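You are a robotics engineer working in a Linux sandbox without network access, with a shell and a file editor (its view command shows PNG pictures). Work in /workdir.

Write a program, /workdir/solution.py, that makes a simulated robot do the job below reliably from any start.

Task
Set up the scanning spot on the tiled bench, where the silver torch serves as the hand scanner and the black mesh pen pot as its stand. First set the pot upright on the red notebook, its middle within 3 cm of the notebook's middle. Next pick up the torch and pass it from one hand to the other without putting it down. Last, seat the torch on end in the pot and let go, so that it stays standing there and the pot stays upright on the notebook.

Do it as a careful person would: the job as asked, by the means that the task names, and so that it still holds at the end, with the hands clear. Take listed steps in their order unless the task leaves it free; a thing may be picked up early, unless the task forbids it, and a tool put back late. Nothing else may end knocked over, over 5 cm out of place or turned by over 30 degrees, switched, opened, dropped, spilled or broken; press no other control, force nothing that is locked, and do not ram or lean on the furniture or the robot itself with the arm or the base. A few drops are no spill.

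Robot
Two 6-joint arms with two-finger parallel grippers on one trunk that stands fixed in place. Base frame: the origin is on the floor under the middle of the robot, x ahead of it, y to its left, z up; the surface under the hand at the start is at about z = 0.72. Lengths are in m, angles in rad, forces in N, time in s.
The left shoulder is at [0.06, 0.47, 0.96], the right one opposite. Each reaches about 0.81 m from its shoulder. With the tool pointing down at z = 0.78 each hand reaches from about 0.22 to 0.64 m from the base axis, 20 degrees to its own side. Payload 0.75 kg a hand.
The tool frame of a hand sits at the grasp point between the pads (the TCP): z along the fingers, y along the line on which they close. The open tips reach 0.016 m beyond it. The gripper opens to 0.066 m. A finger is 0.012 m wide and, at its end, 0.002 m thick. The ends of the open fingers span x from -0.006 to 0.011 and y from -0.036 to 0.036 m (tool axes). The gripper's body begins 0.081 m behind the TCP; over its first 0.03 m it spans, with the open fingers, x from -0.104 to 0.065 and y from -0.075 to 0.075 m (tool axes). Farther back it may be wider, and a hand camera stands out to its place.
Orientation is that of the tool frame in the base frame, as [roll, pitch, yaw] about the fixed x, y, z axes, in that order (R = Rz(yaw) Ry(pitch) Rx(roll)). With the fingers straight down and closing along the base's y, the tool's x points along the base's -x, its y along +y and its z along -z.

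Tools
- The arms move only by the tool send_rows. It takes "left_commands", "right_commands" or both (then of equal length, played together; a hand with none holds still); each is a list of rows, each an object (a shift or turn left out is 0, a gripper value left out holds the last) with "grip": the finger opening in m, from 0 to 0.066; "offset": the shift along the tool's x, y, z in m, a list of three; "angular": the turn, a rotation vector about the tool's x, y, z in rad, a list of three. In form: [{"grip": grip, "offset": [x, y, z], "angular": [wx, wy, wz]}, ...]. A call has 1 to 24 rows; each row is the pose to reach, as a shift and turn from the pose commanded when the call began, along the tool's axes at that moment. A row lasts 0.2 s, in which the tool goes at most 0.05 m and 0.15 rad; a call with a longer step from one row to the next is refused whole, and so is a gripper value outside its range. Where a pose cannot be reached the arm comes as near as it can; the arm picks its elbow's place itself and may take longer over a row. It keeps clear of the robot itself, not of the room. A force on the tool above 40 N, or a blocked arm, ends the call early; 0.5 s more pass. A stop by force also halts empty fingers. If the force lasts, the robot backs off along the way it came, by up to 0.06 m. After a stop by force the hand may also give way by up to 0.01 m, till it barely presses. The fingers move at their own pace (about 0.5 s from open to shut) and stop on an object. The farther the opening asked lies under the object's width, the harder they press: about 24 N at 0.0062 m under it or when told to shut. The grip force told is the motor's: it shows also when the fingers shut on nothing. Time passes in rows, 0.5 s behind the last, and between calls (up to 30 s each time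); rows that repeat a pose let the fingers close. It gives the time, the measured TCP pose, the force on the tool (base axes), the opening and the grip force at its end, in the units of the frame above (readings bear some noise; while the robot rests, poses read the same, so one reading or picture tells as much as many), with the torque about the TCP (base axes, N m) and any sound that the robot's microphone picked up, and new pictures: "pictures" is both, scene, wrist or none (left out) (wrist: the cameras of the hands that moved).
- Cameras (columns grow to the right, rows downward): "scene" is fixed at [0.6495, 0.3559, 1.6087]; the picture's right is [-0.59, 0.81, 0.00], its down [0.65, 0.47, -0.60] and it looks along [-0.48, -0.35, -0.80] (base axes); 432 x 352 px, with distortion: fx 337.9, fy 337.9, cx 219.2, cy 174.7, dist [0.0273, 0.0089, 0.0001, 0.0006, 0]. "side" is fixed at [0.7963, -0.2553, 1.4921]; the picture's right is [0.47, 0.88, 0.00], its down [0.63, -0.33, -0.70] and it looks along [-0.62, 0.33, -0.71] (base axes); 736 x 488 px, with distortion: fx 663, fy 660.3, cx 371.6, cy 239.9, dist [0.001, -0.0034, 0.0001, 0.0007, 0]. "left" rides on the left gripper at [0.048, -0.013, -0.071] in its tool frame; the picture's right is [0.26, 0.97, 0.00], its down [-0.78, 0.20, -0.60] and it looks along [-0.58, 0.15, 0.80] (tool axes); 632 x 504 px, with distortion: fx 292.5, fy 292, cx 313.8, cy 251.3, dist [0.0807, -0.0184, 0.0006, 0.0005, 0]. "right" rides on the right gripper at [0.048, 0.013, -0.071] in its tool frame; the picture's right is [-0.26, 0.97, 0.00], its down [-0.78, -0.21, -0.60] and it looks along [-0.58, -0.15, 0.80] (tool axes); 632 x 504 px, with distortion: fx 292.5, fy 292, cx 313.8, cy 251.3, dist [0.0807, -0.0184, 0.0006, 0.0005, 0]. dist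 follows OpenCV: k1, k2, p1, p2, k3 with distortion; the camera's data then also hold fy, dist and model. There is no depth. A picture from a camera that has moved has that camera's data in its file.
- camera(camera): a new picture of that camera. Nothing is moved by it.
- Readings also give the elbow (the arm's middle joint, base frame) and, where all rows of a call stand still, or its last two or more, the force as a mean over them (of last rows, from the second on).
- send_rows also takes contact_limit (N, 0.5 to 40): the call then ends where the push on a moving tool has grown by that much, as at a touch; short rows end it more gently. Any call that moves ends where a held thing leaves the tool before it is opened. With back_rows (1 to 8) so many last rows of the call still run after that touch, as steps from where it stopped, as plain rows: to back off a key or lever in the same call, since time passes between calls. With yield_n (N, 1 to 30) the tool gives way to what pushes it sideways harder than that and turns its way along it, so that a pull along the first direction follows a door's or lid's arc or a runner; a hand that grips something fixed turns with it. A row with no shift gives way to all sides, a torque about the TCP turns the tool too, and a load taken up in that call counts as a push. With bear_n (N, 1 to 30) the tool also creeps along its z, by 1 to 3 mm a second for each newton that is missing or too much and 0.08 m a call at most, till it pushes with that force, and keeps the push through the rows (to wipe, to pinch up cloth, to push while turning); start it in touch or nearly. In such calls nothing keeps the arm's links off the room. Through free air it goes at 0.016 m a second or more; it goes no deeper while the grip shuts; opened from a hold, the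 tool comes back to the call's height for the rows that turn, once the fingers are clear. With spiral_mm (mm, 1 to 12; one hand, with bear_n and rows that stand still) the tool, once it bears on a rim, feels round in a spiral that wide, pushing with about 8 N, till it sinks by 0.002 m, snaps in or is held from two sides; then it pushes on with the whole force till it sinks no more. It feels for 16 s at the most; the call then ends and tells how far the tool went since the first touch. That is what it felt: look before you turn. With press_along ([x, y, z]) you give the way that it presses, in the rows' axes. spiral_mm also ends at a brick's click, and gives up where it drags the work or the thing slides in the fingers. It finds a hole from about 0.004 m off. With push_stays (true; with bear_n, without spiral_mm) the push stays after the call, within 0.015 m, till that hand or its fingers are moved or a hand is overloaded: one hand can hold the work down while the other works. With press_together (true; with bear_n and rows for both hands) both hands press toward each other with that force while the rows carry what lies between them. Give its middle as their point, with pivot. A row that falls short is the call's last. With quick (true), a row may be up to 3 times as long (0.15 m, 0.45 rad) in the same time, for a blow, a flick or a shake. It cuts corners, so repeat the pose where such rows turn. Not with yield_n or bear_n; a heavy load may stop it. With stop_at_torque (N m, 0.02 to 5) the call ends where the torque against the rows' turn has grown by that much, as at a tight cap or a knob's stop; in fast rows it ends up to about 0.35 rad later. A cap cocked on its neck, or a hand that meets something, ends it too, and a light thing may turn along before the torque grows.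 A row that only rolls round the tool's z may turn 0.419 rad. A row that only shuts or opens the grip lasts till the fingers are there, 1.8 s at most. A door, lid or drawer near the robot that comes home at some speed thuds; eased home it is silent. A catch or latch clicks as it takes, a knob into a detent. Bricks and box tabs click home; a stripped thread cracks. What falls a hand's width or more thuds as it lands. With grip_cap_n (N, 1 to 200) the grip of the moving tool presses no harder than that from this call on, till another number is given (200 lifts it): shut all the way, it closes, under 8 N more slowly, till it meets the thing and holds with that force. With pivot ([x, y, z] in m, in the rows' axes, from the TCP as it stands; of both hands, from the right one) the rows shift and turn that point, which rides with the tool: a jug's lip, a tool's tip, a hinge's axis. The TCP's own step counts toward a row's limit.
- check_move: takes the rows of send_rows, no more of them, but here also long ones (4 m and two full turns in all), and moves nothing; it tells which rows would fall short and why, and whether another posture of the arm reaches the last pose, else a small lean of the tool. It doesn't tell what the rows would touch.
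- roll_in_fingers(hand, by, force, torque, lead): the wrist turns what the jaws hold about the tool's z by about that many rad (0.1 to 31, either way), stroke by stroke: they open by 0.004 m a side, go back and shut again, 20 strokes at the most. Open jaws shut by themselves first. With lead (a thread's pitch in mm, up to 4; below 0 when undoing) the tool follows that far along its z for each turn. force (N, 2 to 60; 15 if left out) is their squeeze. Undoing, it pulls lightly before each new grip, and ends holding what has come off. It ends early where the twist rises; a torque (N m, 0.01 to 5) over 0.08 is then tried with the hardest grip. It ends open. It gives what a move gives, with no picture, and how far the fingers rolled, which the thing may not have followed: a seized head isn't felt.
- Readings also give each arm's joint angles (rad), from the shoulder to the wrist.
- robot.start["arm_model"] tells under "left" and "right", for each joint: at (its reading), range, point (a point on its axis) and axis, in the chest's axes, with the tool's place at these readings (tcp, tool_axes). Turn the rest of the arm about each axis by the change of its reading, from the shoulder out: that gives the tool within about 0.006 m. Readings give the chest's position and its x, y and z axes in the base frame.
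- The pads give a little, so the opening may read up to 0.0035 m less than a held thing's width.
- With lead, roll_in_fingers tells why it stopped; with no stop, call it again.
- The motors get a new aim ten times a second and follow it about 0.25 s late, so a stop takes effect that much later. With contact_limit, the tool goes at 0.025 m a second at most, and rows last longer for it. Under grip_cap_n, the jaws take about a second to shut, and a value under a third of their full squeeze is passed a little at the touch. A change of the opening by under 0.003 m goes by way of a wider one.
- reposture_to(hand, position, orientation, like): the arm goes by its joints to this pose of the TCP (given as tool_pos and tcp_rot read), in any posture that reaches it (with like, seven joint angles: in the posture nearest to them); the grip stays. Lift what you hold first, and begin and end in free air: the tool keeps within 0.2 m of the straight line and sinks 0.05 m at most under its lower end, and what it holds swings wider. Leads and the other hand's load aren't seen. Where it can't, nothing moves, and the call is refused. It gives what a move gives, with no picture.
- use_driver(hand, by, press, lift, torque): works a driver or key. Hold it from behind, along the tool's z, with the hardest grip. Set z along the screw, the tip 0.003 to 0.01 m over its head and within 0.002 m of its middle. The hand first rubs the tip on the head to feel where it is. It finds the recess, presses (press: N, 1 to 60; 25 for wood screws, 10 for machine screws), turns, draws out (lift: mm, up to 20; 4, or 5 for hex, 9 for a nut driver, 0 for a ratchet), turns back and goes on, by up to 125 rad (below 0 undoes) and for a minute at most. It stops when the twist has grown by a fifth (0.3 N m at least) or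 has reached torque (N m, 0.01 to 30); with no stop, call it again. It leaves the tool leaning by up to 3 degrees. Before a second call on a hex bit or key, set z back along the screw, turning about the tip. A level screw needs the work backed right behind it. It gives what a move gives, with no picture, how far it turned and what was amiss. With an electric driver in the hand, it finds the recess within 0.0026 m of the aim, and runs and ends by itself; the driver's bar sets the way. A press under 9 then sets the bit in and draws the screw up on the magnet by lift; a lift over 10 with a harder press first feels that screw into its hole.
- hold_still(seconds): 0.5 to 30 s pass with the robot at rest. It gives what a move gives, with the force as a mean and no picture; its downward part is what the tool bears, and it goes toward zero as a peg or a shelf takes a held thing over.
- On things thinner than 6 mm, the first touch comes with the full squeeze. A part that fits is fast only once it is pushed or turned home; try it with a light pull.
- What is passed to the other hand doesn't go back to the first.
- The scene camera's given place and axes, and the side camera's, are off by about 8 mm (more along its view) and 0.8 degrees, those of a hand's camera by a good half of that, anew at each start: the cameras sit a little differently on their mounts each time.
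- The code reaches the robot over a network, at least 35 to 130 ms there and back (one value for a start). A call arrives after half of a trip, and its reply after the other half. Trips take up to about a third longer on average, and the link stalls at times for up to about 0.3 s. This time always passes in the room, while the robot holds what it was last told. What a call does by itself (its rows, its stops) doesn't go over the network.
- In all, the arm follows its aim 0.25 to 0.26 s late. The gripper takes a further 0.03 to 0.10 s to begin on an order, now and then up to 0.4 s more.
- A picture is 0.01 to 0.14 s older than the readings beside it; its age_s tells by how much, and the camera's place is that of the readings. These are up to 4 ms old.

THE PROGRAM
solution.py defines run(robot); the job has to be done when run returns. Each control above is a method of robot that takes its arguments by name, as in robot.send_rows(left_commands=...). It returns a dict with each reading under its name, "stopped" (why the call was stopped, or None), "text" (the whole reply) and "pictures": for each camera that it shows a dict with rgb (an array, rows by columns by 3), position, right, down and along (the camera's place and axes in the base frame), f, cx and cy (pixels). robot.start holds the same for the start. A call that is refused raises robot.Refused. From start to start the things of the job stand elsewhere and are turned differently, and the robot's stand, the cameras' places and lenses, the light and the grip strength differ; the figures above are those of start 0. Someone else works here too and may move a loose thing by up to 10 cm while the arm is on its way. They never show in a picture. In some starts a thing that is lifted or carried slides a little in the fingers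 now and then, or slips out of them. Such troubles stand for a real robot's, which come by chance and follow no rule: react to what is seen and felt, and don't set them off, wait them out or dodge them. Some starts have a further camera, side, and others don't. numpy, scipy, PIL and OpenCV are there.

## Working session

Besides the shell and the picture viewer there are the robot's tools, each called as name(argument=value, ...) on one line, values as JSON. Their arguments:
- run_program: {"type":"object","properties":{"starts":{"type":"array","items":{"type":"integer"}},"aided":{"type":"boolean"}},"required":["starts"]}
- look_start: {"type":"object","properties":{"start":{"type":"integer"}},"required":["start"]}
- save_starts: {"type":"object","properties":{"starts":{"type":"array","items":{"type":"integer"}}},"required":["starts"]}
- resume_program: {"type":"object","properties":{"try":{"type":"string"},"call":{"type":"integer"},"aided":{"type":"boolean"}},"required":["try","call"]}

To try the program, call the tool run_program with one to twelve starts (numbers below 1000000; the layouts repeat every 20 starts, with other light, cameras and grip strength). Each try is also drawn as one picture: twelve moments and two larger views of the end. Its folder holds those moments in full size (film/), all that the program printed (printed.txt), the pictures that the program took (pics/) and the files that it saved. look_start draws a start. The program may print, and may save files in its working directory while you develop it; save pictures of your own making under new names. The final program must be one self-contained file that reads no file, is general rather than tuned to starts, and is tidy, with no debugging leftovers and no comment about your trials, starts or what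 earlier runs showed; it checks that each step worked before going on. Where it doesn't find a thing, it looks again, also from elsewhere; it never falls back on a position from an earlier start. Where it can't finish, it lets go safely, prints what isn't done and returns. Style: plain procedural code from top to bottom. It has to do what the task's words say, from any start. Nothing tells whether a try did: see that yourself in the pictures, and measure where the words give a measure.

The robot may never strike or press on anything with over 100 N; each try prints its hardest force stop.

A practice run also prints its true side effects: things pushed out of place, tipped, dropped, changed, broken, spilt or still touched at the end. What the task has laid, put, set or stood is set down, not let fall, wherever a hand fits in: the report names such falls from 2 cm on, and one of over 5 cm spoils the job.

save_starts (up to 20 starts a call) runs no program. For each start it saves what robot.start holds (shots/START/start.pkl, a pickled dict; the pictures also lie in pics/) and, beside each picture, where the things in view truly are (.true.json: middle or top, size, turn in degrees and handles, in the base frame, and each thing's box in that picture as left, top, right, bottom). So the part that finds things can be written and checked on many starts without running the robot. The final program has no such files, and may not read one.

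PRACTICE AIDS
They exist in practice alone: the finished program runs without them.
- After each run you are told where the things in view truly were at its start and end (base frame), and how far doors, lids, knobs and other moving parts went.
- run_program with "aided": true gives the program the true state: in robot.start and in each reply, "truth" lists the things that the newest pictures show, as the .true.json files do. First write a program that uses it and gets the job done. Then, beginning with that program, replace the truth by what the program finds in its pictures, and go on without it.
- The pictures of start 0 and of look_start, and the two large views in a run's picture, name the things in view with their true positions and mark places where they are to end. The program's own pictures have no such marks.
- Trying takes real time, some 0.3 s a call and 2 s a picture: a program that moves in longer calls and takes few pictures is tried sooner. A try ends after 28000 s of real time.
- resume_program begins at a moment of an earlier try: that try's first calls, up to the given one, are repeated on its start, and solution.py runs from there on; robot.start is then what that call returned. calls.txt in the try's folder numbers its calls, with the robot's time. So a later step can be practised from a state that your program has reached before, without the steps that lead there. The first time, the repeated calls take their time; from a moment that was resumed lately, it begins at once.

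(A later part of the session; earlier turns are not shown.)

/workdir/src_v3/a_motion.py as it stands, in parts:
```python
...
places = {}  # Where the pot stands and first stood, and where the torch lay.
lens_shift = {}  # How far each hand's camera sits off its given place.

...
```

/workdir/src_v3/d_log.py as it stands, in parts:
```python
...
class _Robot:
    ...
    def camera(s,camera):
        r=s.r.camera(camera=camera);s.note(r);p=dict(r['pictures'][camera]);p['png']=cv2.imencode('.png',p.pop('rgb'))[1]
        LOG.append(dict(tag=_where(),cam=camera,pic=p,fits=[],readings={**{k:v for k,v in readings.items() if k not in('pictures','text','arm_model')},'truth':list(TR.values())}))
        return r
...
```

View /workdir/runs/033_start138/film.png

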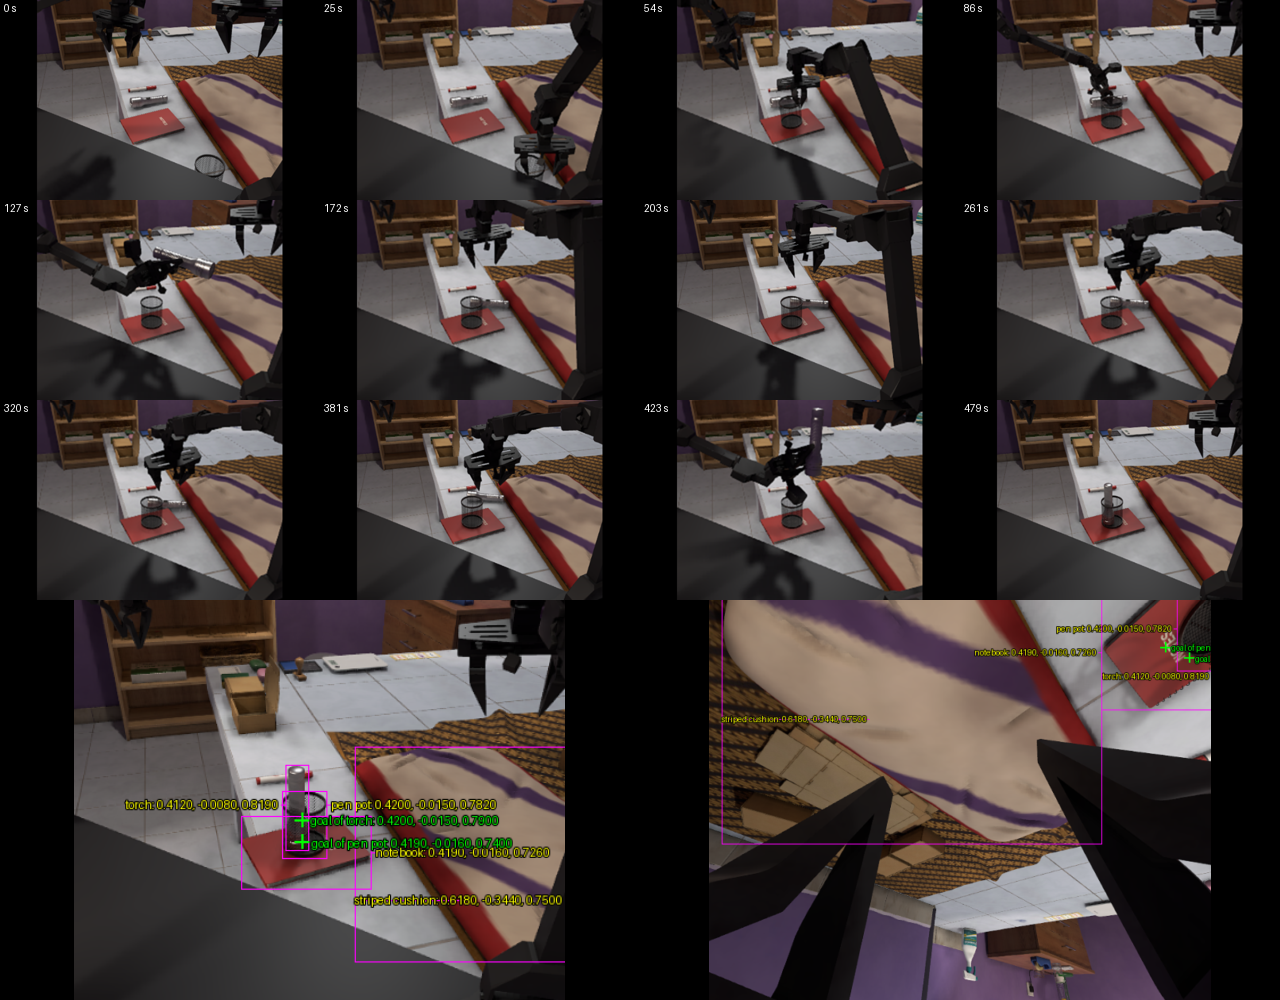

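View /workdir/runs/032_start123/film.png

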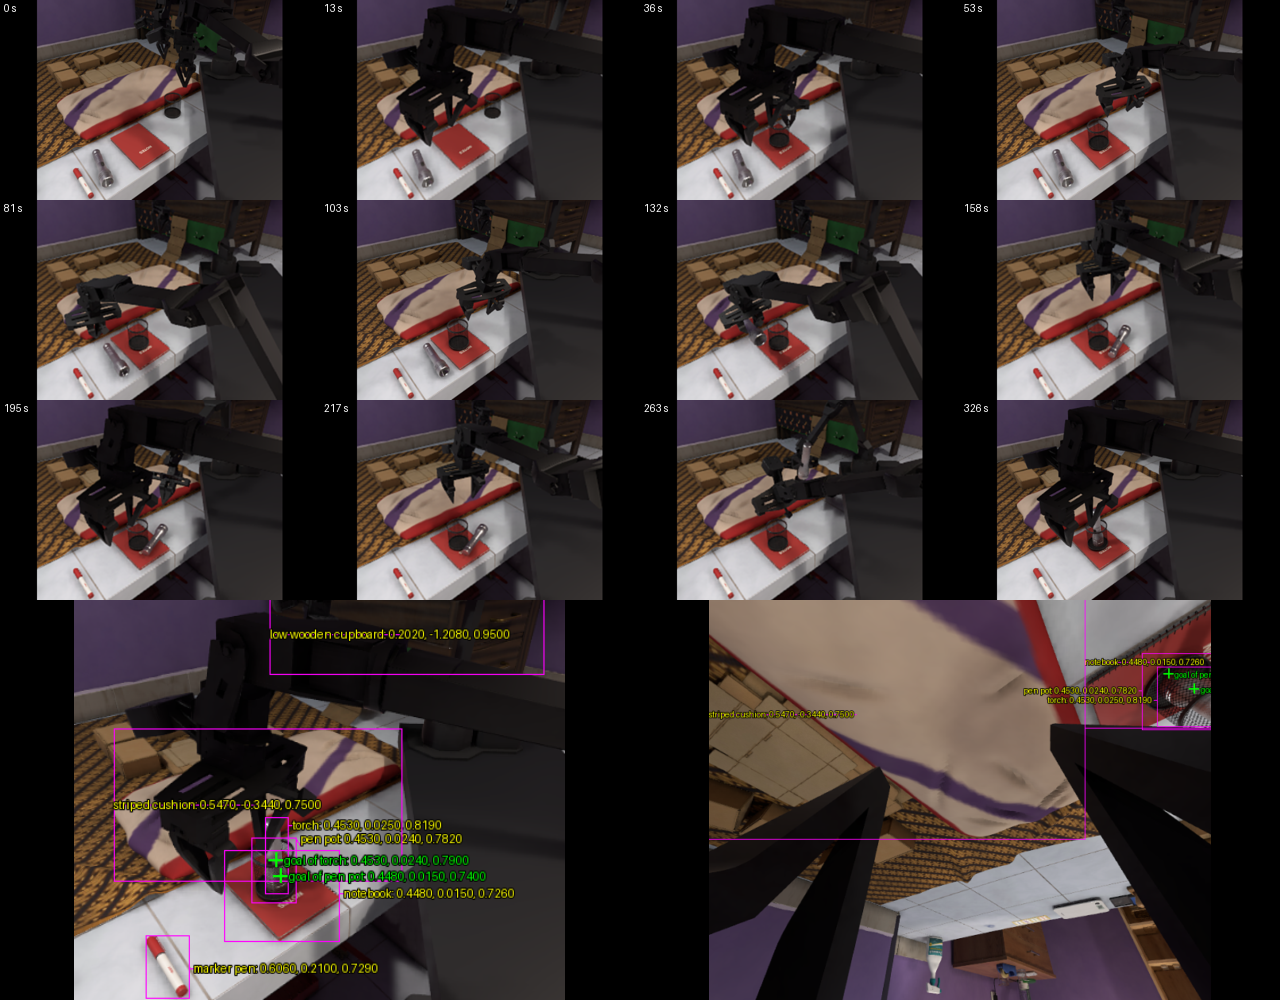

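```bash
cd /workdir; for r in 033_start138 032_start123; do echo == $r; ls runs/$r/pics | grep png | sed 's/.png//' | tr '\n' ' '; echo; sed 's/ s send_rows/r/; s/ s reposture_to/P/; s/ s camera/C/; s/ /:/' runs/$r/calls.txt | tr '\n' ' '; echo; done; cat mont.py
```

```text
== 033_start138
000_left 000_right 000_scene 000_side 001_scene 002_side 007_right 008_scene 009_side 012_right 015_right 018_right 034_left 045_left 053_left 054_scene 055_side 058_left 061_left 065_left 086_right 097_right 110_right 123_scene 124_side 127_right 128_scene 129_side 132_right 134_right 135_scene 136_side 138_right 144_left 146_scene 147_side 150_right 151_scene 152_side 155_right 157_right 158_scene 159_side 161_right 166_left 168_scene 169_side 172_right 173_scene 174_side 176_right 179_right 180_scene 181_side 183_right 188_left 190_left 200_scene 201_side 204_right 205_scene 206_side 208_right 211_right 212_scene 213_side 215_right 219_left 222_left 232_scene 233_side 236_right 237_scene 238_side 240_right 242_right 243_scene 244_side 247_left 250_left 252_left 274_right 276_right 278_right 288_left 292_left 295_left 305_left 307_left 
1:0.9C 2:1.0C 3:4.2P 4:5.6P 5:7.5P 6:7.5C 7:7.9C 8:8.0C 9:13.3P 10:13.4C 11:15.9P 12:17.1r 13:17.2C 14:20.1r 15:20.1C 16:22.7r 17:24.5r 18:25.5r 19:27.0r 20:28.8r 21:30.0r 22:34.4r 23:35.3r 24:36.9r 25:39.2r 26:41.5r 27:43.2P 28:43.3C 29:46.1r 30:47.5r 31:48.7r 32:49.9r 33:51.4r 34:53.6r 35:55.8r 36:57.0P 37:57.1C 38:59.6r 39:61.5r 40:62.7r 41:64.8P 42:66.0P 43:66.1C 44:67.2C 45:67.3C 46:74.8P 47:74.9C 48:77.7P 49:78.8r 50:78.9C 51:81.3r 52:82.3r 53:82.4C 54:84.9r 55:86.4r 56:88.6r 57:90.8r 58:91.8r 59:93.2r 60:96.0r 61:99.0P 62:100.9P 63:101.9r 64:102.9r 65:103.9r 66:105.7P 67:106.9P 68:107.9r 69:108.0C 70:110.2r 71:113.5P 72:114.8P 73:115.8r 74:117.8P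 75:119.1P 76:120.1r 77:121.0r 78:121.1C 79:123.7r 80:126.9P 81:128.1P 82:129.1r 83:130.1r 84:131.1r 85:133.0P 86:134.3P 87:135.3r 88:136.3r 89:136.3C 90:138.8r 91:141.0P 92:143.3P 93:144.7P 94:146.0P 95:147.8r 96:149.9r 97:151.3r 98:153.1r 99:153.2C 100:153.3C 101:157.5P 102:159.3P 103:159.4C 104:159.9C 105:159.9C 106:171.7P 107:171.7C 108:175.6P 109:175.6C 110:176.9C 111:177.1C 112:184.8P 113:184.8C 114:187.8P 115:190.7P 116:191.8r 117:192.8r 118:192.9C 119:196.1r 120:196.2C 121:196.3C 122:200.5P 123:202.3P 124:202.4C 125:202.8C 126:202.9C 127:214.2P 128:214.3C 129:218.1P 130:218.2C 131:219.4C 132:219.5C 133:227.7P 134:227.7C 135:230.9P 136:233.8P 137:234.9r 138:235.0C 139:238.6r 140:238.6C 141:238.7C 142:243.3P 143:245.2P 144:245.3C 145:245.7C 146:245.8C 147:257.5P 148:257.6C 149:261.3P 150:261.4C 151:262.7C 152:262.8C 153:270.9P 154:270.9C 155:274.0P 156:276.9P 157:278.1r 158:278.2C 159:281.0r 160:281.1C 161:283.9r 162:285.5r 163:287.6r 164:288.6r 165:290.2r 166:292.6r 167:294.4r 168:296.0r 169:296.1C 170:296.1C 171:301.3P 172:303.1P 173:303.2C 174:303.6C 175:303.6C 176:316.1P 177:316.1C 178:320.4P 179:320.4C 180:321.8C 181:321.8C 182:329.8P 183:329.9C 184:332.9P 185:335.7P 186:336.9r 187:336.9C 188:339.7r 189:339.8C 190:342.6r 191:344.1r 192:346.3r 193:348.5r 194:349.5r 195:351.1r 196:353.8r 197:355.5r 198:357.1r 199:357.2C 200:357.3C 201:362.2P 202:364.1P 203:364.2C 204:364.6C 205:364.6C 206:375.9P 207:375.9C 208:379.9P 209:379.9C 210:381.2C 211:381.3C 212:388.6P 213:390.7P 214:390.7C 215:394.7P 216:395.8r 217:395.9C 218:398.6r 219:398.7C 220:401.5r 221:403.1r 222:405.3r 223:406.2r 224:407.8r 225:410.4r 226:413.7P 227:415.0P 228:416.2P 229:418.0P 230:419.7P 231:421.2r 232:423.1P 233:424.4P 234:425.4r 235:425.5C 236:427.7r 237:427.7C 238:429.8r 239:429.8C 240:431.9r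 241:433.3r 242:434.7r 243:436.3r 244:439.0P 245:441.1P 246:443.2P 247:444.2r 248:445.2r 249:445.2C 250:448.0P 251:449.5P 252:449.6C 253:453.9r 254:454.9r 255:454.9C 256:457.7r 257:460.3r 258:462.5r 259:464.7r 260:466.0r 261:467.6r 262:471.4P 263:473.0P 264:473.0C 265:476.2P 266:476.3C 267:479.4P 
== 032_start123
000_left 000_right 000_scene 000_side 001_scene 002_side 006_left 007_scene 008_side 012_right 015_right 018_right 036_left 043_left 044_scene 045_side 048_left 051_left 054_left 066_scene 067_side 069_left 070_scene 071_side 074_left 076_left 077_scene 078_side 081_left 084_left 088_left 105_scene 106_side 109_left 110_scene 111_side 114_left 116_left 117_scene 118_side 120_left 125_right 128_right 140_scene 141_side 144_left 145_scene 146_side 149_left 151_left 152_scene 153_side 155_left 160_right 163_right 189_left 191_left 195_left 208_right 212_right 215_right 226_right 228_right 
1:1.0C 2:1.0C 3:4.5P 4:6.3P 5:6.4C 6:6.8C 7:6.8C 8:11.2P 9:12.8P 10:12.8C 11:15.3P 12:16.5r 13:16.5C 14:19.2r 15:19.2C 16:22.0r 17:22.9r 18:24.7r 19:25.6r 20:27.2r 21:29.0r 22:30.1r 23:33.7r 24:34.7r 25:36.0r 26:38.2r 27:40.3r 28:42.5P 29:42.5C 30:44.9r 31:46.9r 32:48.2r 33:50.2P 34:51.9P 35:52.0C 36:53.3C 37:53.4C 38:61.0P 39:61.1C 40:63.6P 41:64.8r 42:64.8C 43:67.2r 44:67.3C 45:70.1r 46:71.8r 47:73.9r 48:76.1r 49:77.1r 50:78.6r 51:81.4r 52:83.2r 53:84.7r 54:84.8C 55:84.8C 56:87.9P 57:88.0C 58:88.3C 59:88.4C 60:98.0P 61:98.0C 62:101.7P 63:101.7C 64:103.0C 65:103.0C 66:110.5P 67:110.5C 68:113.1P 69:114.3r 70:114.4C 71:116.8r 72:117.8r 73:117.8C 74:120.6r 75:122.1r 76:124.3r 77:126.5r 78:127.4r 79:129.0r 80:131.7r 81:135.0P 82:136.4P 83:137.8P 84:139.1r 85:140.6r 86:140.7C 87:140.7C 88:144.8P 89:146.9P 90:146.9C 91:147.3C 92:147.4C 93:157.9P 94:158.0C 95:161.8P 96:161.8C 97:163.2C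 98:163.2C 99:170.4P 100:170.5C 101:173.3P 102:175.7P 103:176.8r 104:176.9C 105:179.6r 106:180.6r 107:180.7C 108:183.3r 109:184.9r 110:187.0r 111:189.2r 112:190.1r 113:191.5r 114:194.7r 115:196.5r 116:198.1r 117:198.1C 118:198.3C 119:203.0P 120:204.8P 121:204.9C 122:205.3C 123:205.4C 124:217.3P 125:217.3C 126:221.2P 127:221.2C 128:222.6C 129:222.6C 130:229.6P 131:229.7C 132:232.4P 133:234.9P 134:236.2r 135:236.2C 136:238.9r 137:239.9r 138:239.9C 139:242.7r 140:244.2r 141:246.4r 142:248.6r 143:249.5r 144:251.1r 145:253.8r 146:257.1P 147:258.3P 148:259.3P 149:260.3P 150:263.1P 151:264.7P 152:265.9P 153:267.0P 154:268.0r 155:268.9r 156:269.9r 157:269.9C 158:272.2r 159:272.3C 160:274.3r 161:275.2r 162:276.2r 163:276.3C 164:278.3r 165:279.7r 166:281.0r 167:282.6r 168:284.5P 169:286.0P 170:287.6P 171:288.6P 172:289.6r 173:290.6r 174:291.5r 175:291.6C 176:294.6P 177:296.2P 178:296.3C 179:299.8r 180:300.8r 181:300.9C 182:303.5r 183:306.1r 184:308.2r 185:310.4r 186:311.8r 187:313.3r 188:315.8P 189:317.9P 190:319.5P 191:319.5C 192:322.7P 193:322.8C 194:325.7P 
import sys,cv2,numpy as np
def mont(ims,cols,w,out,labels=None):
    hh=max(int(im.shape[0]*w/im.shape[1]) for im in ims)
    T=[]
    for i,im in enumerate(ims):
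        im=cv2.resize(im,(w,int(im.shape[0]*w/im.shape[1])),interpolation=cv2.INTER_AREA if w<im.shape[1] else cv2.INTER_CUBIC)
        t=np.zeros((hh,w,3),np.uint8);t[:im.shape[0]]=im
        if labels: cv2.putText(t,str(labels[i]),(5,18),0,0.55,(0,255,255),2)
        T.append(t)
    while len(T)%cols: T.append(np.zeros_like(T[0]))
    cv2.imwrite(out,np.vstack([np.hstack(T[i:i+cols]) for i in range(0,len(T),cols)]))
if __name__=='__main__':
    out,cols,w=sys.argv[1],int(sys.argv[2]),int(sys.argv[3])
    fs=sys.argv[4:]
    mont([cv2.imread(f) for f in fs],cols,w,out,['/'.join(f.split('/')[-3:]).replace('/pics','')[-34:] for f in fs])
```

```bash
cd /workdir && P=runs/033_start138/pics; python3 mont.py /tmp/m138.png 4 474 $P/065_left.png $P/086_right.png $P/097_right.png $P/110_right.png $P/144_left.png $P/190_left.png $P/222_left.png $P/252_left.png $P/274_right.png $P/278_right.png $P/292_left.png $P/305_left.png; P=runs/032_start123/pics; python3 mont.py /tmp/m123.png 4 474 $P/054_left.png $P/088_left.png $P/128_right.png $P/163_right.png $P/189_left.png $P/195_left.png $P/212_right.png $P/226_right.png; cat src/b_vision.py
```

```text
# ---------------------------------------------------------------- seeing
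# A thing's pose is six numbers: its middle, then its axis (pot: up; torch: tail to head;
# notebook: along its long side). Poses are found by laying the known outline over the picture.

def prepare(picture, hand=None):
    """An undistorted picture with its camera and a mask of what the open fingers leave visible."""
    fx, fy = picture["f"], picture.get("fy", picture["f"])
    matrix = np.array([[fx, 0, picture["cx"]], [0, fy, picture["cy"]], [0, 0, 1]])
    size, distortion = picture["rgb"].shape[1::-1], np.array(picture.get("dist", np.zeros(5)), float)
    maps = cv2.initUndistortRectifyMap(matrix, distortion, None, matrix, size, cv2.CV_32F)
    rgb = cv2.remap(picture["rgb"], *maps, cv2.INTER_LINEAR, borderMode=cv2.BORDER_REPLICATE)
    visible = cv2.remap(np.ones(size[::-1], np.uint8), *maps, cv2.INTER_NEAREST)
    if hand:
        for finger in FINGERS_IN_VIEW:
            cv2.fillPoly(visible, [np.int32(finger * [SIDE[hand], 1] * fx + matrix[:2, 2])], 0)
    return {"rgb": np.float32(rgb), "visible": np.pad(visible[2:-2, 2:-2], 2) > 0, "matrix": matrix,
            "place": np.array(picture["position"]),
            "axes": np.array([picture["right"], picture["down"], picture["along"]])}


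def pixel_index(view, points):
    """Flat pixel numbers of points given in the camera's frame; those outside fall on the border."""
    rows, columns = view["visible"].shape
    depth = np.maximum(points[..., 2], 1e-4)
    (fx, _, cx), (_, fy, cy) = view["matrix"][:2].tolist()
    return (np.clip(fy * points[..., 1] / depth + cy + 0.5, 0, rows - 1).astype(int) * columns
            + np.clip(fx * points[..., 0] / depth + cx + 0.5, 0, columns - 1).astype(int))


def silver_field(view, pixels_per_mm):
    """Nil where the picture looks like bare metal (grey, light, unevenly lit), down to minus one elsewhere."""
    rgb = cv2.GaussianBlur(view["rgb"], (0, 0), 1) + 10
    grey = rgb.min(-1)
    white = np.median(rgb[grey >= np.percentile(grey, 85)], 0)
    rgb, grey = rgb / white, grey / white.min()
    neutral = np.clip((rgb.min(-1) / rgb.max(-1) - 0.68) / 0.14, 0, 1)
    patch = np.ones((2 * int(3 * pixels_per_mm) + 3,) * 2, np.uint8)
    light = np.clip((cv2.dilate(grey, patch) - 0.3) / 0.2, 0, 1) * np.clip((grey - 0.15) / 0.1, 0, 1)
    uneven = np.clip((cv2.dilate(grey, patch) / cv2.erode(grey, patch) - 1.06) / 0.14, 0, 1)
    return np.where(view["visible"], neutral * light * uneven - 1, -0.3).ravel()


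def edge_fields(view, thing, slack, pixels_per_mm):
    """How near each pixel lies to an edge of each direction, lenient and strict; the last layer is left for shine."""
    rgb = view["rgb"]
    if thing in POTS:
        mesh_wire = 2 * int(1.2 * pixels_per_mm) + 1
        rgb = cv2.morphologyEx(rgb, cv2.MORPH_CLOSE, cv2.getStructuringElement(cv2.MORPH_ELLIPSE, (mesh_wire,) * 2))
    red, green, blue = np.moveaxis(np.log(cv2.GaussianBlur(rgb, (0, 0), 0.9) + 15), -1, 0)
    layers = [red if thing in POTS else (red + green + blue) / 3]
    if thing == "torch":
        layers += [cv2.GaussianBlur(c, (0, 0), 0.8) for c in (1.2 * (red - green), 0.8 * (blue - green))]
    gx, gy = (np.array([cv2.Sobel(c, cv2.CV_32F, *order, scale=1 / 8) for c in layers]) for order in ((1, 0), (0, 1)))
    steep = np.sqrt((gx ** 2 + gy ** 2).sum(0))
    if thing == "torch":
        angle = np.arctan2(2 * (gx * gy).sum(0), (gx ** 2 - gy ** 2).sum(0)) / 2
    else:
        angle = np.arctan2(gy[0], gx[0])
    cos, sin = np.cos(angle), np.sin(angle)
    v, u = np.indices(steep.shape, np.float32)
    beside = {d: cv2.remap(steep, u + d * cos, v + d * sin, cv2.INTER_LINEAR) for d in (-3, -1, 1, 3)}
    sharp = np.maximum(steep - np.minimum(beside[-3], beside[3]), 0)
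    faint = max(3 * np.percentile(steep, 30), 0.008 if thing == "torch" else 0.025)
    edge = (steep >= np.maximum(beside[-1], beside[1])) * view["visible"] * sharp ** 2 / (sharp ** 2 + faint ** 2)
    kernels = [cv2.getStructuringElement(shape, (3, 3)) for shape in (cv2.MORPH_CROSS, cv2.MORPH_RECT)]
    fields = np.zeros((2, DIRECTIONS + 1, edge.size), np.float32)
    for k, way in enumerate(np.arange(DIRECTIONS) * 2 * np.pi / DIRECTIONS):
        agree = cos * np.cos(way) + sin * np.sin(way)
        agree = np.abs(agree) if thing == "torch" else agree
        for level, reach in enumerate((slack, 2)):
            field = (edge * np.clip((agree - 0.87) / 0.1, 0, 1)).astype(np.float32)
            for n in range(reach + 1):
                field = np.maximum(field, cv2.dilate(field, kernels[n % 2]) * (1 - 0.8 / reach))
            field -= 0.6 * cv2.blur(field, (15 + 4 * reach,) * 2)
            fields[level, k] = np.where(view["visible"], field, UNSEEN).ravel()
    return fields


def red_fields(view, slack):
    """How well each pixel suits the notebook's surroundings and its cover, blurred and sharp."""
    red, green, blue = np.moveaxis(cv2.GaussianBlur(view["rgb"], (0, 0), 0.8), -1, 0)
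    cover = np.clip(((red - green - np.abs(green - blue)) / (red + 20) - 0.1) / 0.1, 0, 1) * view["visible"]
    other = (1 - cover) * np.clip((green - 35) / 25, 0, 1) * view["visible"]
    return np.array([[cv2.GaussianBlur(sign * (cover - other) + 2 * UNSEEN * (1 - cover - other), (0, 0), blur).ravel()
                      for sign in (-1, 1)] for blur in (slack, 1)])


def outline(thing, middle, axis, stride=1):
    """Outline points and their outward normals for a pot or torch posed in the camera's frame."""
    ahead = -(middle * axis).sum(-1, keepdims=True)
    facing = -middle - ahead * axis
    away = norm(facing)[:, None]
    frame = np.stack([facing / away, np.cross(axis, facing) / away, axis], 1)
    along, radius, slope, side = FLANKS[thing][::stride].T
    cos = np.clip((radius + slope * (ahead - along)) / away, -1, 1)
    sin = side * np.sqrt(1 - cos ** 2)
    points = [np.stack(np.broadcast_arrays(radius * cos, radius * sin, along), -1)]
    normals = [np.stack(np.broadcast_arrays(cos, sin, -slope), -1)]
    along, radius, wire, angle = RINGS[thing][::stride].T
    cos, sin = np.cos(angle) * np.sign((along - ahead) * along), np.sin(angle)
    rise = ahead - along
    out = unit(np.stack([cos * np.abs(rise), sin * np.abs(rise), (radius - away * cos) * np.sign(rise)], -1))
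    points.append(np.stack(np.broadcast_arrays(radius * cos, radius * sin, along), -1) + wire[:, None] * out)
    normals.append(np.sign(wire)[:, None] * out)
    return middle[:, None] + np.concatenate(points, 1) @ frame, np.concatenate(normals, 1) @ frame


def edge_match(view, field, points, normals):
    """How well each outline point lies on an edge of its own direction."""
    way = np.rint(np.arctan2(normals[..., 1], normals[..., 0]) * DIRECTIONS / (2 * np.pi)).astype(int) % DIRECTIONS
    return field[way, pixel_index(view, points)]


def agreement(thing, view, field, poses, stride=1):
    """For each pose, how well the picture shows the thing there (about 0 to 1)."""
    middle = np.float32((poses[:, :3] - view["place"]) @ view["axes"].T)
    axis = np.float32(unit(poses[:, 3:]) @ view["axes"].T)
    if thing == "notebook":
        across = unit(np.cross(axis, view["axes"][:, 2]))
        points = middle[:, None] + BOOK_PROBES[::stride, :2] @ np.stack([across, axis], 1)
        return field[np.int32(BOOK_PROBES[::stride, 2] > 0), pixel_index(view, points)].mean(1)
    points, normals = outline(thing, middle, axis, stride)
    shown = edge_match(view, field, points, normals)
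    if thing == "torch":
        return shown.mean(1) + field[-1, pixel_index(view, (points - 0.008 * normals)[:, ::2])].mean(1)
    if thing == "fallen pot":
        # Any straight edge passes for a flank or an edge-on ring, so both flanks and all three rings must show.
        return shown.mean(1) - shown.reshape(len(poses), 5, -1).mean(2).std(1)
    return shown.mean(1)


def fit(thing, views, seeds, doubt, shiny):
    """The pose that suits the views best, and its score; doubt(poses) counts against unlikely ones."""
    fields = []
    for view in views:
        scale = min(0.001 * view["matrix"][0, 0] / np.median(norm(seeds[:, :3] - view["place"])), 3)
        slack = int(np.clip(6 * scale, 3, 10))
        fields.append(red_fields(view, slack) if thing == "notebook" else edge_fields(view, thing, slack, scale))
        if shiny:
            fields[-1][:, -1] = 0.4 * silver_field(view, scale) + 0.05

    def score(poses, level, stride=1):
        shown = np.mean([agreement(thing, v, f[level], poses, stride) for v, f in zip(views, fields)], 0)
        return shown - 0.01 * doubt(poses) - np.square(norm(poses[:, 3:]) - 1)

    rough = np.concatenate([score(seeds[i:i + 4000], 0, 3) for i in range(0, len(seeds), 4000)])
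    seeds = seeds[np.argsort(-rough)[:2000]]
    seeds = seeds[np.argsort(-score(seeds, 0))]
    found = []
    while len(seeds) and len(found) < 10:
        pose, _ = climb(lambda p: score(p, 0), seeds[0], [0.004] * 3 + [0.04] * 3, 5, 160)
        found.append(climb(lambda p: score(p, 1), pose, [0.002] * 3 + [0.02] * 3, 6, 160))
        seeds = seeds[norm((seeds - seeds[0]) * ([1] * 3 + [0.08] * 3)) > 0.013]
    pose, _ = ranked(climb(lambda p: score(p, 1), pose, [0.0025] * 3 + [0.025] * 3, 14, 320)
                     for pose, _ in ranked(found)[:3])[0]
    pose[3:] = unit(pose[3:])
    return pose, (score(pose[None], 1) + 0.01 * doubt(pose[None]))[0]


def fit_near(thing, views, guess, shift, tilt, shiny=False):
    """Fit a thing that is expected within about shift (m) and tilt (rad) of a guessed pose."""
    spread = np.r_[np.broadcast_to(shift, 3), np.broadcast_to(tilt, 3)]
    seeds = guess + spread * RNG.normal(size=(40000, 6))
    seeds[:, 3:] = unit(seeds[:, 3:])
    return fit(thing, views, seeds, lambda poses: np.square((poses - guess) / spread).sum(1), shiny)


def fit_resting(thing, view, around, radius):
    """Fit a thing that rests, turned any way, within a radius of a point at the height of its middle."""
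    step, headings = {"pot": (0.004, 1), "notebook": (0.008, 35)}.get(thing, (0.007, 48))
    steps = np.arange(-radius, radius, step)
    spots = around + grid(steps, steps, [-0.012, 0, 0.012] if thing == "pot" else [0])
    shown = view["visible"].ravel()[pixel_index(view, (spots - view["place"]) @ view["axes"].T)]
    spots = spots[(norm(spots - around) < np.where(shown, radius, 0.03))]
    axes = [UP] if thing == "pot" else about("z", np.arange(headings) * 2 * np.pi / headings)[..., 0]
    seeds = np.c_[np.repeat(spots, headings, 0), np.tile(axes, (len(spots), 1))]

    def doubt(poses):
        tilt = norm(poses[:, 3:5]) if thing == "pot" else poses[:, 5] - (TORCH_SLOPE if thing == "torch" else 0)
        return np.square((poses[:, 2] - around[2]) / 0.012) + np.square(tilt / 0.06)

    return fit(thing, [view], seeds, doubt, shiny=thing == "torch")


def fit_lens(picture, hand):
    """How far a hand's camera sits off its given place, in its own axes, judged by the open fingers."""
    view, (pos, rot) = prepare(picture), tool(hand)
    sides = np.diff(FINGER_CORNERS, axis=0)
    points = np.vstack([FINGER_CORNERS[:-1] + share * sides for share in np.linspace(0.15, 0.85, 8)])
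    points = (pos + np.vstack([points, points * [1, -1, 1]]) @ rot.T - view["place"]) @ view["axes"].T
    sides = np.vstack([sides] * 8 + [sides * [-1, 1, -1]] * 8) @ rot.T @ view["axes"].T
    field = edge_fields(dict(view, rgb=view["rgb"] + 60), "fingers", 8, 1).mean(0)

    def score(mounts):
        roll = about("z", mounts[:, 3])
        seen = (points - mounts[:, None, :3]) @ roll
        return edge_match(view, field, seen, np.cross(sides @ roll, seen)).mean(1)

    across = np.arange(-0.012, 0.0121, 0.001)
    mounts = grid(across, across, 2 * across, [0])
    return climb(score, mounts[score(mounts).argmax()], [0.001, 0.001, 0.002, 0.01])[0][:3]
```

View /tmp/m138.png

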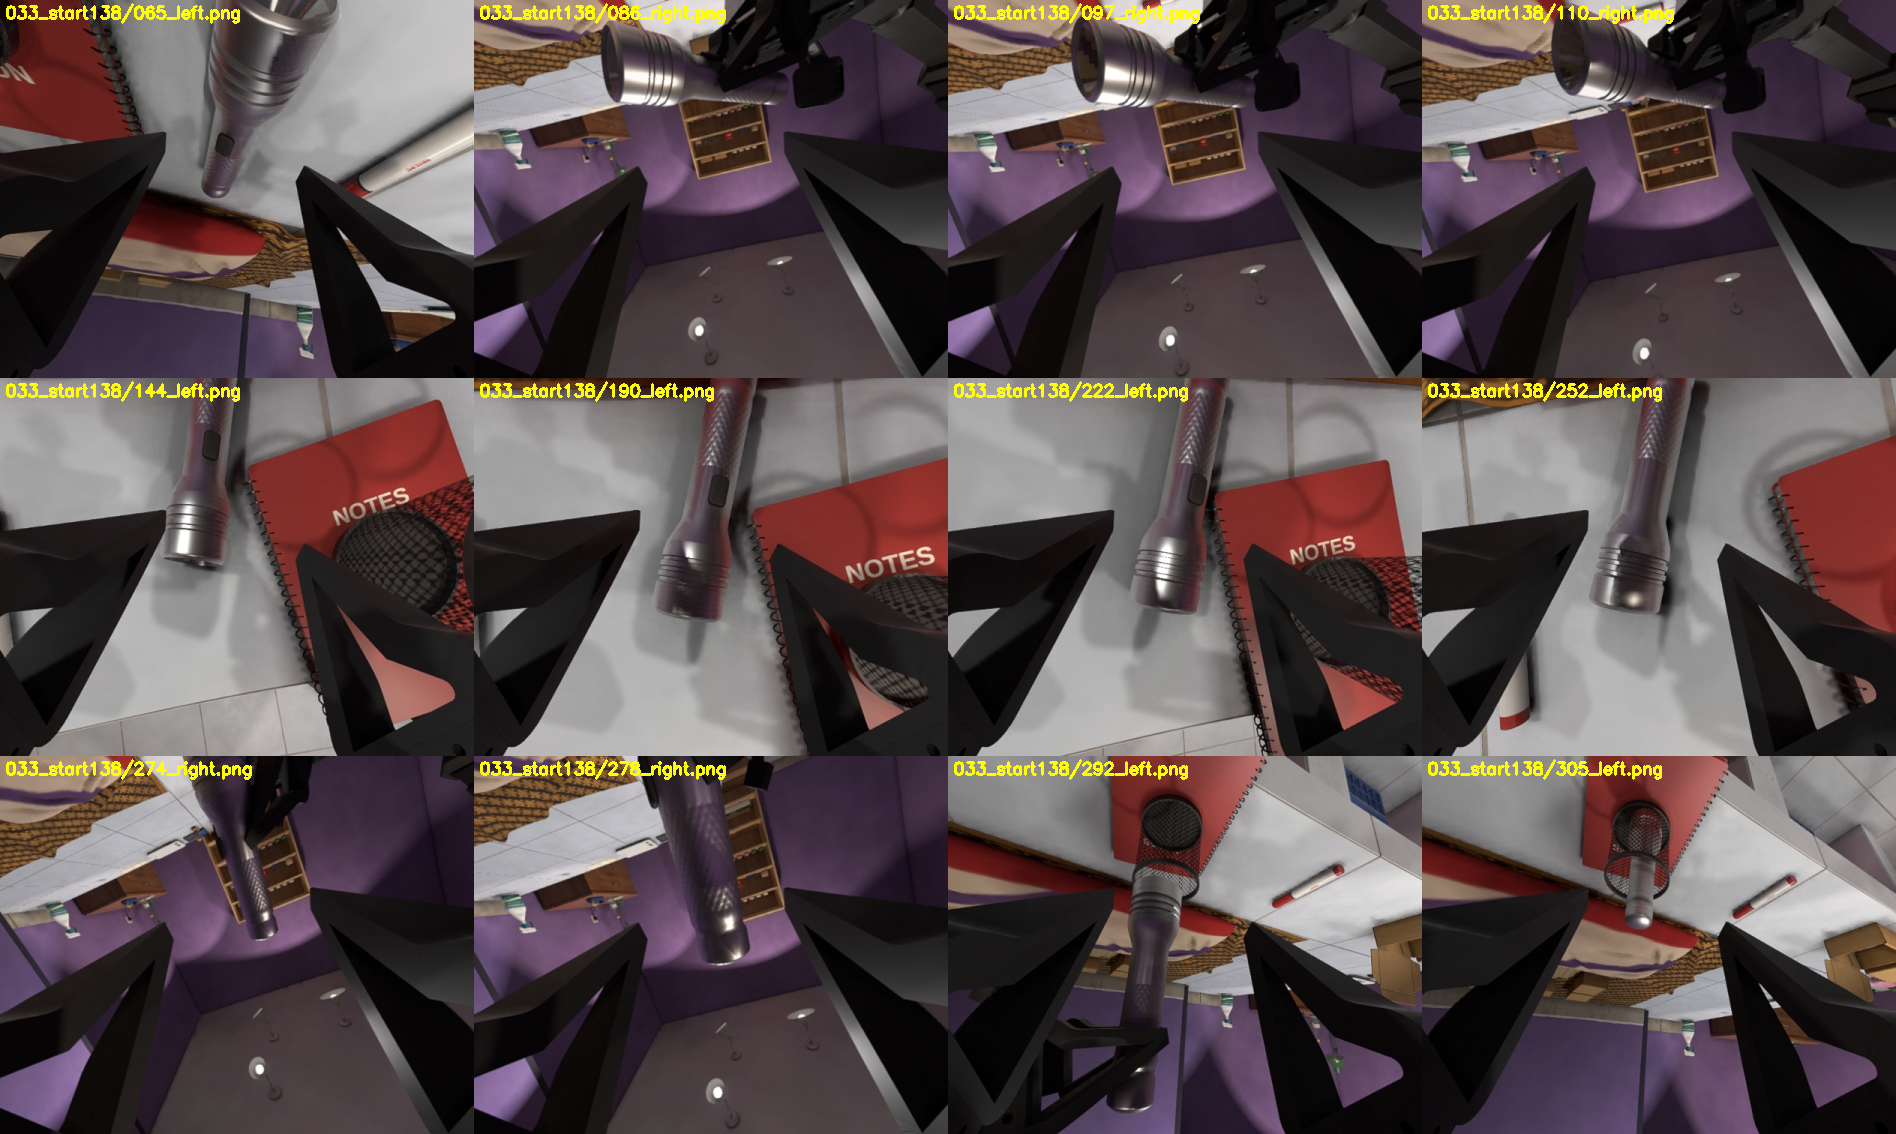

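View /tmp/m123.png

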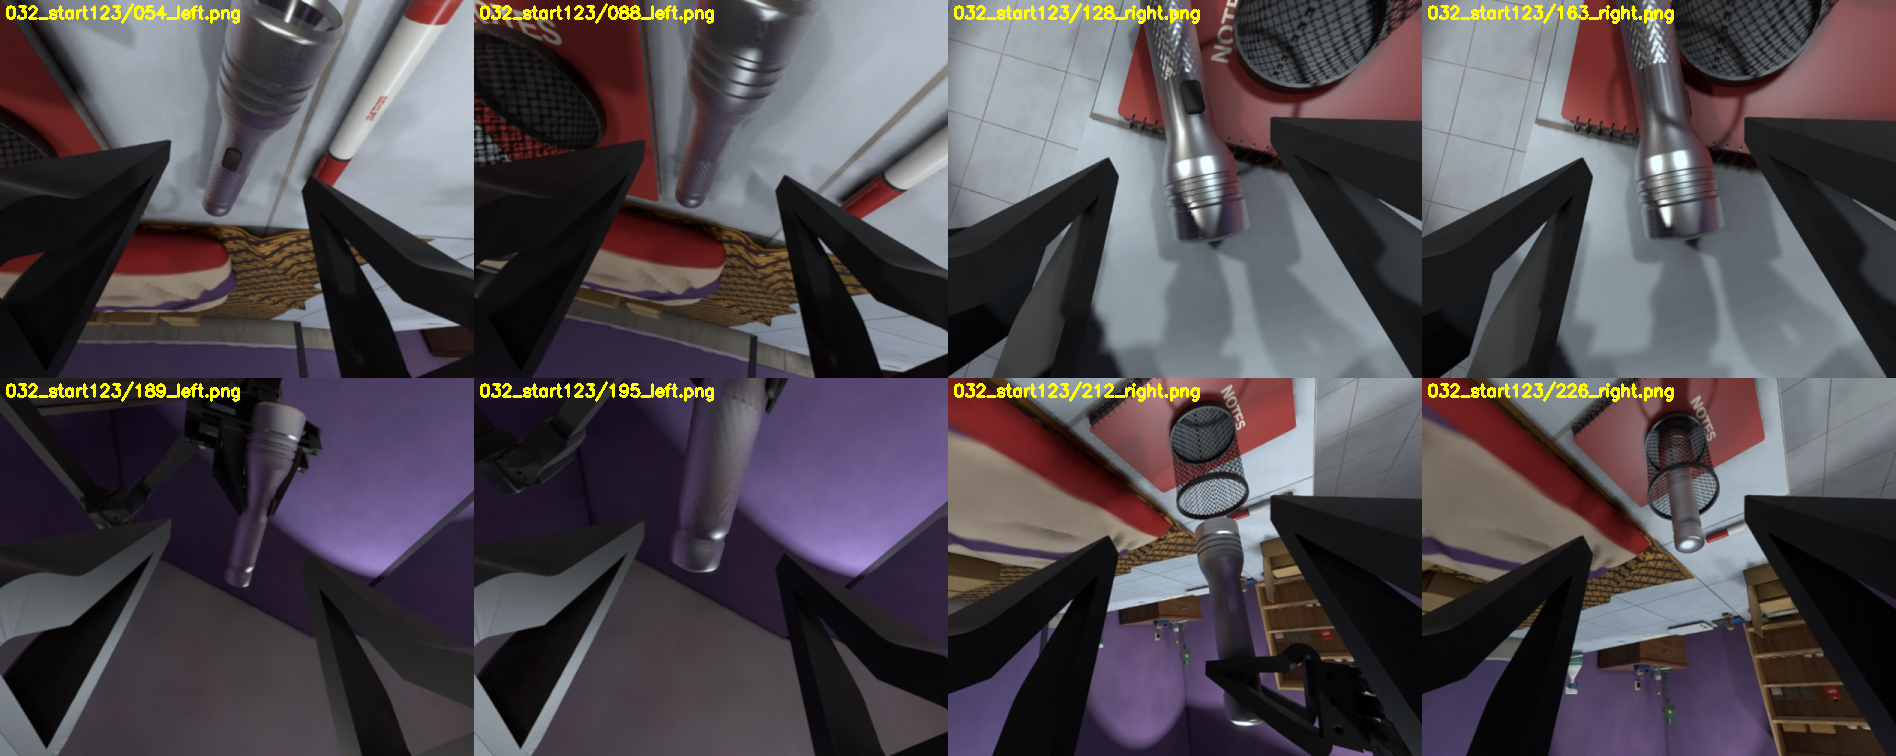

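```bash
cd /workdir && cat > solution.py <<'EOF'
import numpy as np
from scipy.spatial.transform import Rotation
def run(robot):
    r = robot.start
    h = min(('left', 'right'), key=lambda h: r[h + '_grip_width'])
    R = Rotation.from_euler('xyz', r[h + '_tcp_rot']).as_matrix()
    print(h, 'tool', np.round(r[h + '_tool_pos'], 3), 'z', R[:, 2].round(2), 'y', R[:, 1].round(2), 'w', r[h + '_grip_width'], 'f', r[h + '_gripper_force'])
    for t in robot.camera(camera=h).get('truth') or []:
        if t['name'] == 'torch':
            print(t['centre'], 'tilt', t['tilt'], 'in hand', ((np.array(t['centre']) - r[h + '_tool_pos']) @ R).round(3))
    robot.camera(camera='side')
EOF
```

```text
(no output)
```

resume_program(try="032_start123", call=50, aided=true)

```text
start 123: the program ran to its end; ended at 79 s after 2 calls; force stops 0; side effects: torch is still touched; picture: runs/034_start123/film.png
truly, at the start (base frame, m): pen pot middle [0.323, -0.211, 0.769], turned 63.0 degrees; notebook middle [0.447, 0.014, 0.726], turned 46.0 degrees; torch middle [0.562, 0.148, 0.742], turned 123.0 degrees; low wooden cupboard middle [0.202, -1.208, 0.95], turned -135.0 degrees; striped cushion middle [0.547, -0.344, 0.75]
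truly, at the end (base frame, m): pen pot middle [0.449, 0.021, 0.782], turned 79.0 degrees; notebook middle [0.447, 0.014, 0.726], turned 46.0 degrees; torch middle [0.561, 0.147, 0.742], turned 122.0 degrees; low wooden cupboard middle [0.202, -1.208, 0.95], turned -135.0 degrees; marker pen middle [0.606, 0.21, 0.729], turned -45.0 degrees; first side wall of the open box middle [0.759, 0.384, 0.748], turned to 90.0 degrees (shut 90.0, open 0.0); striped cushion middle [0.547, -0.344, 0.75]; open cardboard box middle [0.81, 0.435, 0.721], turned 135.0 degrees
truly, parts that move: first lid wing of the open box turns from 90 (shut) to 0 (open) degrees: 6 at the start, 6 to 6 on the way, 6 at the end; first side wall of the open box turns from 90 (shut) to 0 (open) degrees: 90 at the start, 90 to 90 on the way, 90 at the end; tuck flap of the open box turns from 90 (shut) to 0 (open) degrees: 4 at the start, 4 to 4 on the way, 4 at the end; first back ear of the open box turns from 90 (shut) to 0 (open) degrees: 90 at the start, 90 to 90 on the way, 90 at the end; lid of the open box turns from 90 (shut) to -10 (open) degrees: -8 at the start, -8 to -8 on the way, -8 at the end; back wall of the open box turns from 90 (shut) to 0 (open) degrees: 90 at the start, 90 to 90 on the way, 90 at the end; second back ear of the open box turns from 90 (shut) to 0 (open) degrees: 90 at the start, 90 to 90 on the way, 90 at the end; second side wall of the open box turns from 90 (shut) to 0 (open) degrees: 90 at the start, 90 to 90 on the way, 90 at the end
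left tool [0.561 0.152 0.742] z [ 0.21 -0.26 -0.94] y [ 0.78  0.62 -0.  ] w 0.0268 f 33.5
[0.561, 0.147, 0.742] tilt 1 in hand [-0.004 -0.003  0.002]
```

resume_program(try="032_start123", call=79, aided=true)

```text
start 123: the program ran to its end; ended at 129 s after 2 calls; force stops 0; side effects: torch was dropped, not set down; picture: runs/035_start123/film.png
truly, at the start (base frame, m): pen pot middle [0.323, -0.211, 0.769], turned 63.0 degrees; notebook middle [0.447, 0.014, 0.726], turned 46.0 degrees; torch middle [0.562, 0.148, 0.742], turned 123.0 degrees; low wooden cupboard middle [0.202, -1.208, 0.95], turned -135.0 degrees; striped cushion middle [0.547, -0.344, 0.75]
truly, at the end (base frame, m): pen pot middle [0.449, 0.021, 0.782], turned 79.0 degrees; notebook middle [0.447, 0.014, 0.726], turned 46.0 degrees; torch middle [0.542, 0.178, 0.742], turned 127.0 degrees; low wooden cupboard middle [0.202, -1.208, 0.95], turned -135.0 degrees; marker pen middle [0.606, 0.21, 0.729], turned -45.0 degrees; first side wall of the open box middle [0.759, 0.384, 0.748], turned to 90.0 degrees (shut 90.0, open 0.0); striped cushion middle [0.547, -0.344, 0.75]; open cardboard box middle [0.81, 0.435, 0.721], turned 135.0 degrees
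truly, parts that move: first side wall of the open box turns from 90 (shut) to 0 (open) degrees: 90 at the start, 90 to 90 on the way, 90 at the end
left tool [0.523 0.108 0.746] z [ 0.12 -0.36 -0.93] y [ 0.71  0.69 -0.17] w 0.0 f 26.3
[0.542, 0.178, 0.742] tilt 0 in hand [ 0.032  0.062 -0.019]
```

resume_program(try="032_start123", call=113, aided=true)

```text
start 123: the program ran to its end; ended at 192 s after 2 calls; force stops 0; side effects: torch was dropped, not set down; picture: runs/036_start123/film.png
truly, at the start (base frame, m): pen pot middle [0.323, -0.211, 0.769], turned 63.0 degrees; notebook middle [0.447, 0.014, 0.726], turned 46.0 degrees; torch middle [0.562, 0.148, 0.742], turned 123.0 degrees; low wooden cupboard middle [0.202, -1.208, 0.95], turned -135.0 degrees; striped cushion middle [0.547, -0.344, 0.75]
truly, at the end (base frame, m): pen pot middle [0.449, 0.021, 0.782], turned 79.0 degrees; notebook middle [0.447, 0.014, 0.726], turned 46.0 degrees; torch middle [0.542, 0.178, 0.742], turned 127.0 degrees; low wooden cupboard middle [0.202, -1.208, 0.95], turned -135.0 degrees; marker pen middle [0.606, 0.21, 0.729], turned -45.0 degrees; striped cushion middle [0.547, -0.344, 0.75]
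truly, parts that move: first side wall of the open box turns from 90 (shut) to 0 (open) degrees: 90 at the start, 90 to 90 on the way, 90 at the end
right tool [0.364 0.004 0.749] z [ 0.21  0.6  -0.77] y [ 0.94 -0.33 -0.  ] w 0.0001 f 25.3
[0.542, 0.178, 0.742] tilt 0 in hand [0.167 0.11  0.148]
```

resume_program(try="033_start138", call=59, aided=true)

```text
start 138: the program ran to its end; ended at 93 s after 2 calls; force stops 0; side effects: torch is still touched; picture: runs/037_start138/film.png
truly, at the start (base frame, m): pen pot middle [0.234, -0.31, 0.769], turned 126.0 degrees; notebook middle [0.417, -0.016, 0.726], turned -126.0 degrees; torch middle [0.545, 0.074, 0.742], turned 139.0 degrees; low wooden cupboard middle [0.272, -1.208, 0.95], turned -135.0 degrees
truly, at the end (base frame, m): pen pot middle [0.416, -0.016, 0.782], turned 137.0 degrees; notebook middle [0.417, -0.015, 0.726], turned -126.0 degrees; torch middle [0.545, 0.074, 0.742], turned 139.0 degrees; low wooden cupboard middle [0.272, -1.208, 0.95], turned -135.0 degrees; marker pen middle [0.633, 0.166, 0.729], turned -45.0 degrees; striped cushion middle [0.618, -0.344, 0.75]; first lid wing of the open box middle [0.86, 0.333, 0.819], turned to 6.0 degrees (shut 90.0, open 0.0); first side wall of the open box middle [0.829, 0.384, 0.748], turned to 90.0 degrees (shut 90.0, open 0.0)
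truly, parts that move: first lid wing of the open box turns from 90 (shut) to 0 (open) degrees: 6 at the start, 6 to 6 on the way, 6 at the end; first side wall of the open box turns from 90 (shut) to 0 (open) degrees: 90 at the start, 90 to 90 on the way, 90 at the end
left tool [0.545 0.085 0.742] z [ 0.3  -0.31 -0.9 ] y [ 0.59  0.8  -0.08] w 0.0271 f 32.8
[0.545, 0.074, 0.742] tilt 0 in hand [-0.006 -0.009  0.003]
```

resume_program(try="033_start138", call=60, aided=true)

```text
start 138: the program ran to its end; ended at 96 s after 2 calls; force stops 0; side effects: torch is still touched; picture: runs/038_start138/film.png
truly, at the start (base frame, m): pen pot middle [0.234, -0.31, 0.769], turned 126.0 degrees; notebook middle [0.417, -0.016, 0.726], turned -126.0 degrees; torch middle [0.545, 0.074, 0.742], turned 139.0 degrees; low wooden cupboard middle [0.272, -1.208, 0.95], turned -135.0 degrees
truly, at the end (base frame, m): pen pot middle [0.416, -0.016, 0.782], turned 137.0 degrees; notebook middle [0.417, -0.015, 0.726], turned -126.0 degrees; torch middle [0.532, 0.09, 0.905], turned 141.0 degrees; low wooden cupboard middle [0.272, -1.208, 0.95], turned -135.0 degrees; marker pen middle [0.633, 0.166, 0.729], turned -45.0 degrees; striped cushion middle [0.618, -0.344, 0.75]; first side wall of the open box middle [0.829, 0.384, 0.748], turned to 90.0 degrees (shut 90.0, open 0.0)
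truly, parts that move: first lid wing of the open box turns from 90 (shut) to 0 (open) degrees: 6 at the start, 6 to 6 on the way, 6 at the end; first side wall of the open box turns from 90 (shut) to 0 (open) degrees: 90 at the start, 90 to 90 on the way, 90 at the end
left tool [0.528 0.097 0.904] z [ 0.26 -0.29 -0.92] y [ 0.59  0.8  -0.08] w 0.0267 f 33.0
[0.532, 0.09, 0.904] tilt 2 in hand [-0.006 -0.003  0.003]
```

resume_program(try="033_start138", call=165, aided=true)

```text
start 138: the program ran to its end; ended at 290 s after 2 calls; force stops 0; side effects: torch is still touched; picture: runs/039_start138/film.png
truly, at the start (base frame, m): pen pot middle [0.234, -0.31, 0.769], turned 126.0 degrees; notebook middle [0.417, -0.016, 0.726], turned -126.0 degrees; torch middle [0.545, 0.074, 0.742], turned 139.0 degrees; low wooden cupboard middle [0.272, -1.208, 0.95], turned -135.0 degrees
truly, at the end (base frame, m): pen pot middle [0.417, -0.016, 0.782], turned 137.0 degrees; notebook middle [0.417, -0.015, 0.726], turned -126.0 degrees; torch middle [0.535, 0.044, 0.742], turned 127.0 degrees; low wooden cupboard middle [0.272, -1.208, 0.95], turned -135.0 degrees; marker pen middle [0.633, 0.166, 0.729], turned -45.0 degrees; striped cushion middle [0.618, -0.344, 0.75]; first lid wing of the open box middle [0.86, 0.333, 0.819], turned to 6.0 degrees (shut 90.0, open 0.0)
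truly, parts that move: first lid wing of the open box turns from 90 (shut) to 0 (open) degrees: 6 at the start, 6 to 6 on the way, 6 at the end; first side wall of the open box turns from 90 (shut) to 0 (open) degrees: 90 at the start, 90 to 90 on the way, 90 at the end
left tool [0.575 0.011 0.752] z [ 0.39 -0.51 -0.77] y [-0.84 -0.53 -0.08] w 0.0298 f 32.8
[0.535, 0.044, 0.742] tilt 1 in hand [-0.044  0.016 -0.025]
```

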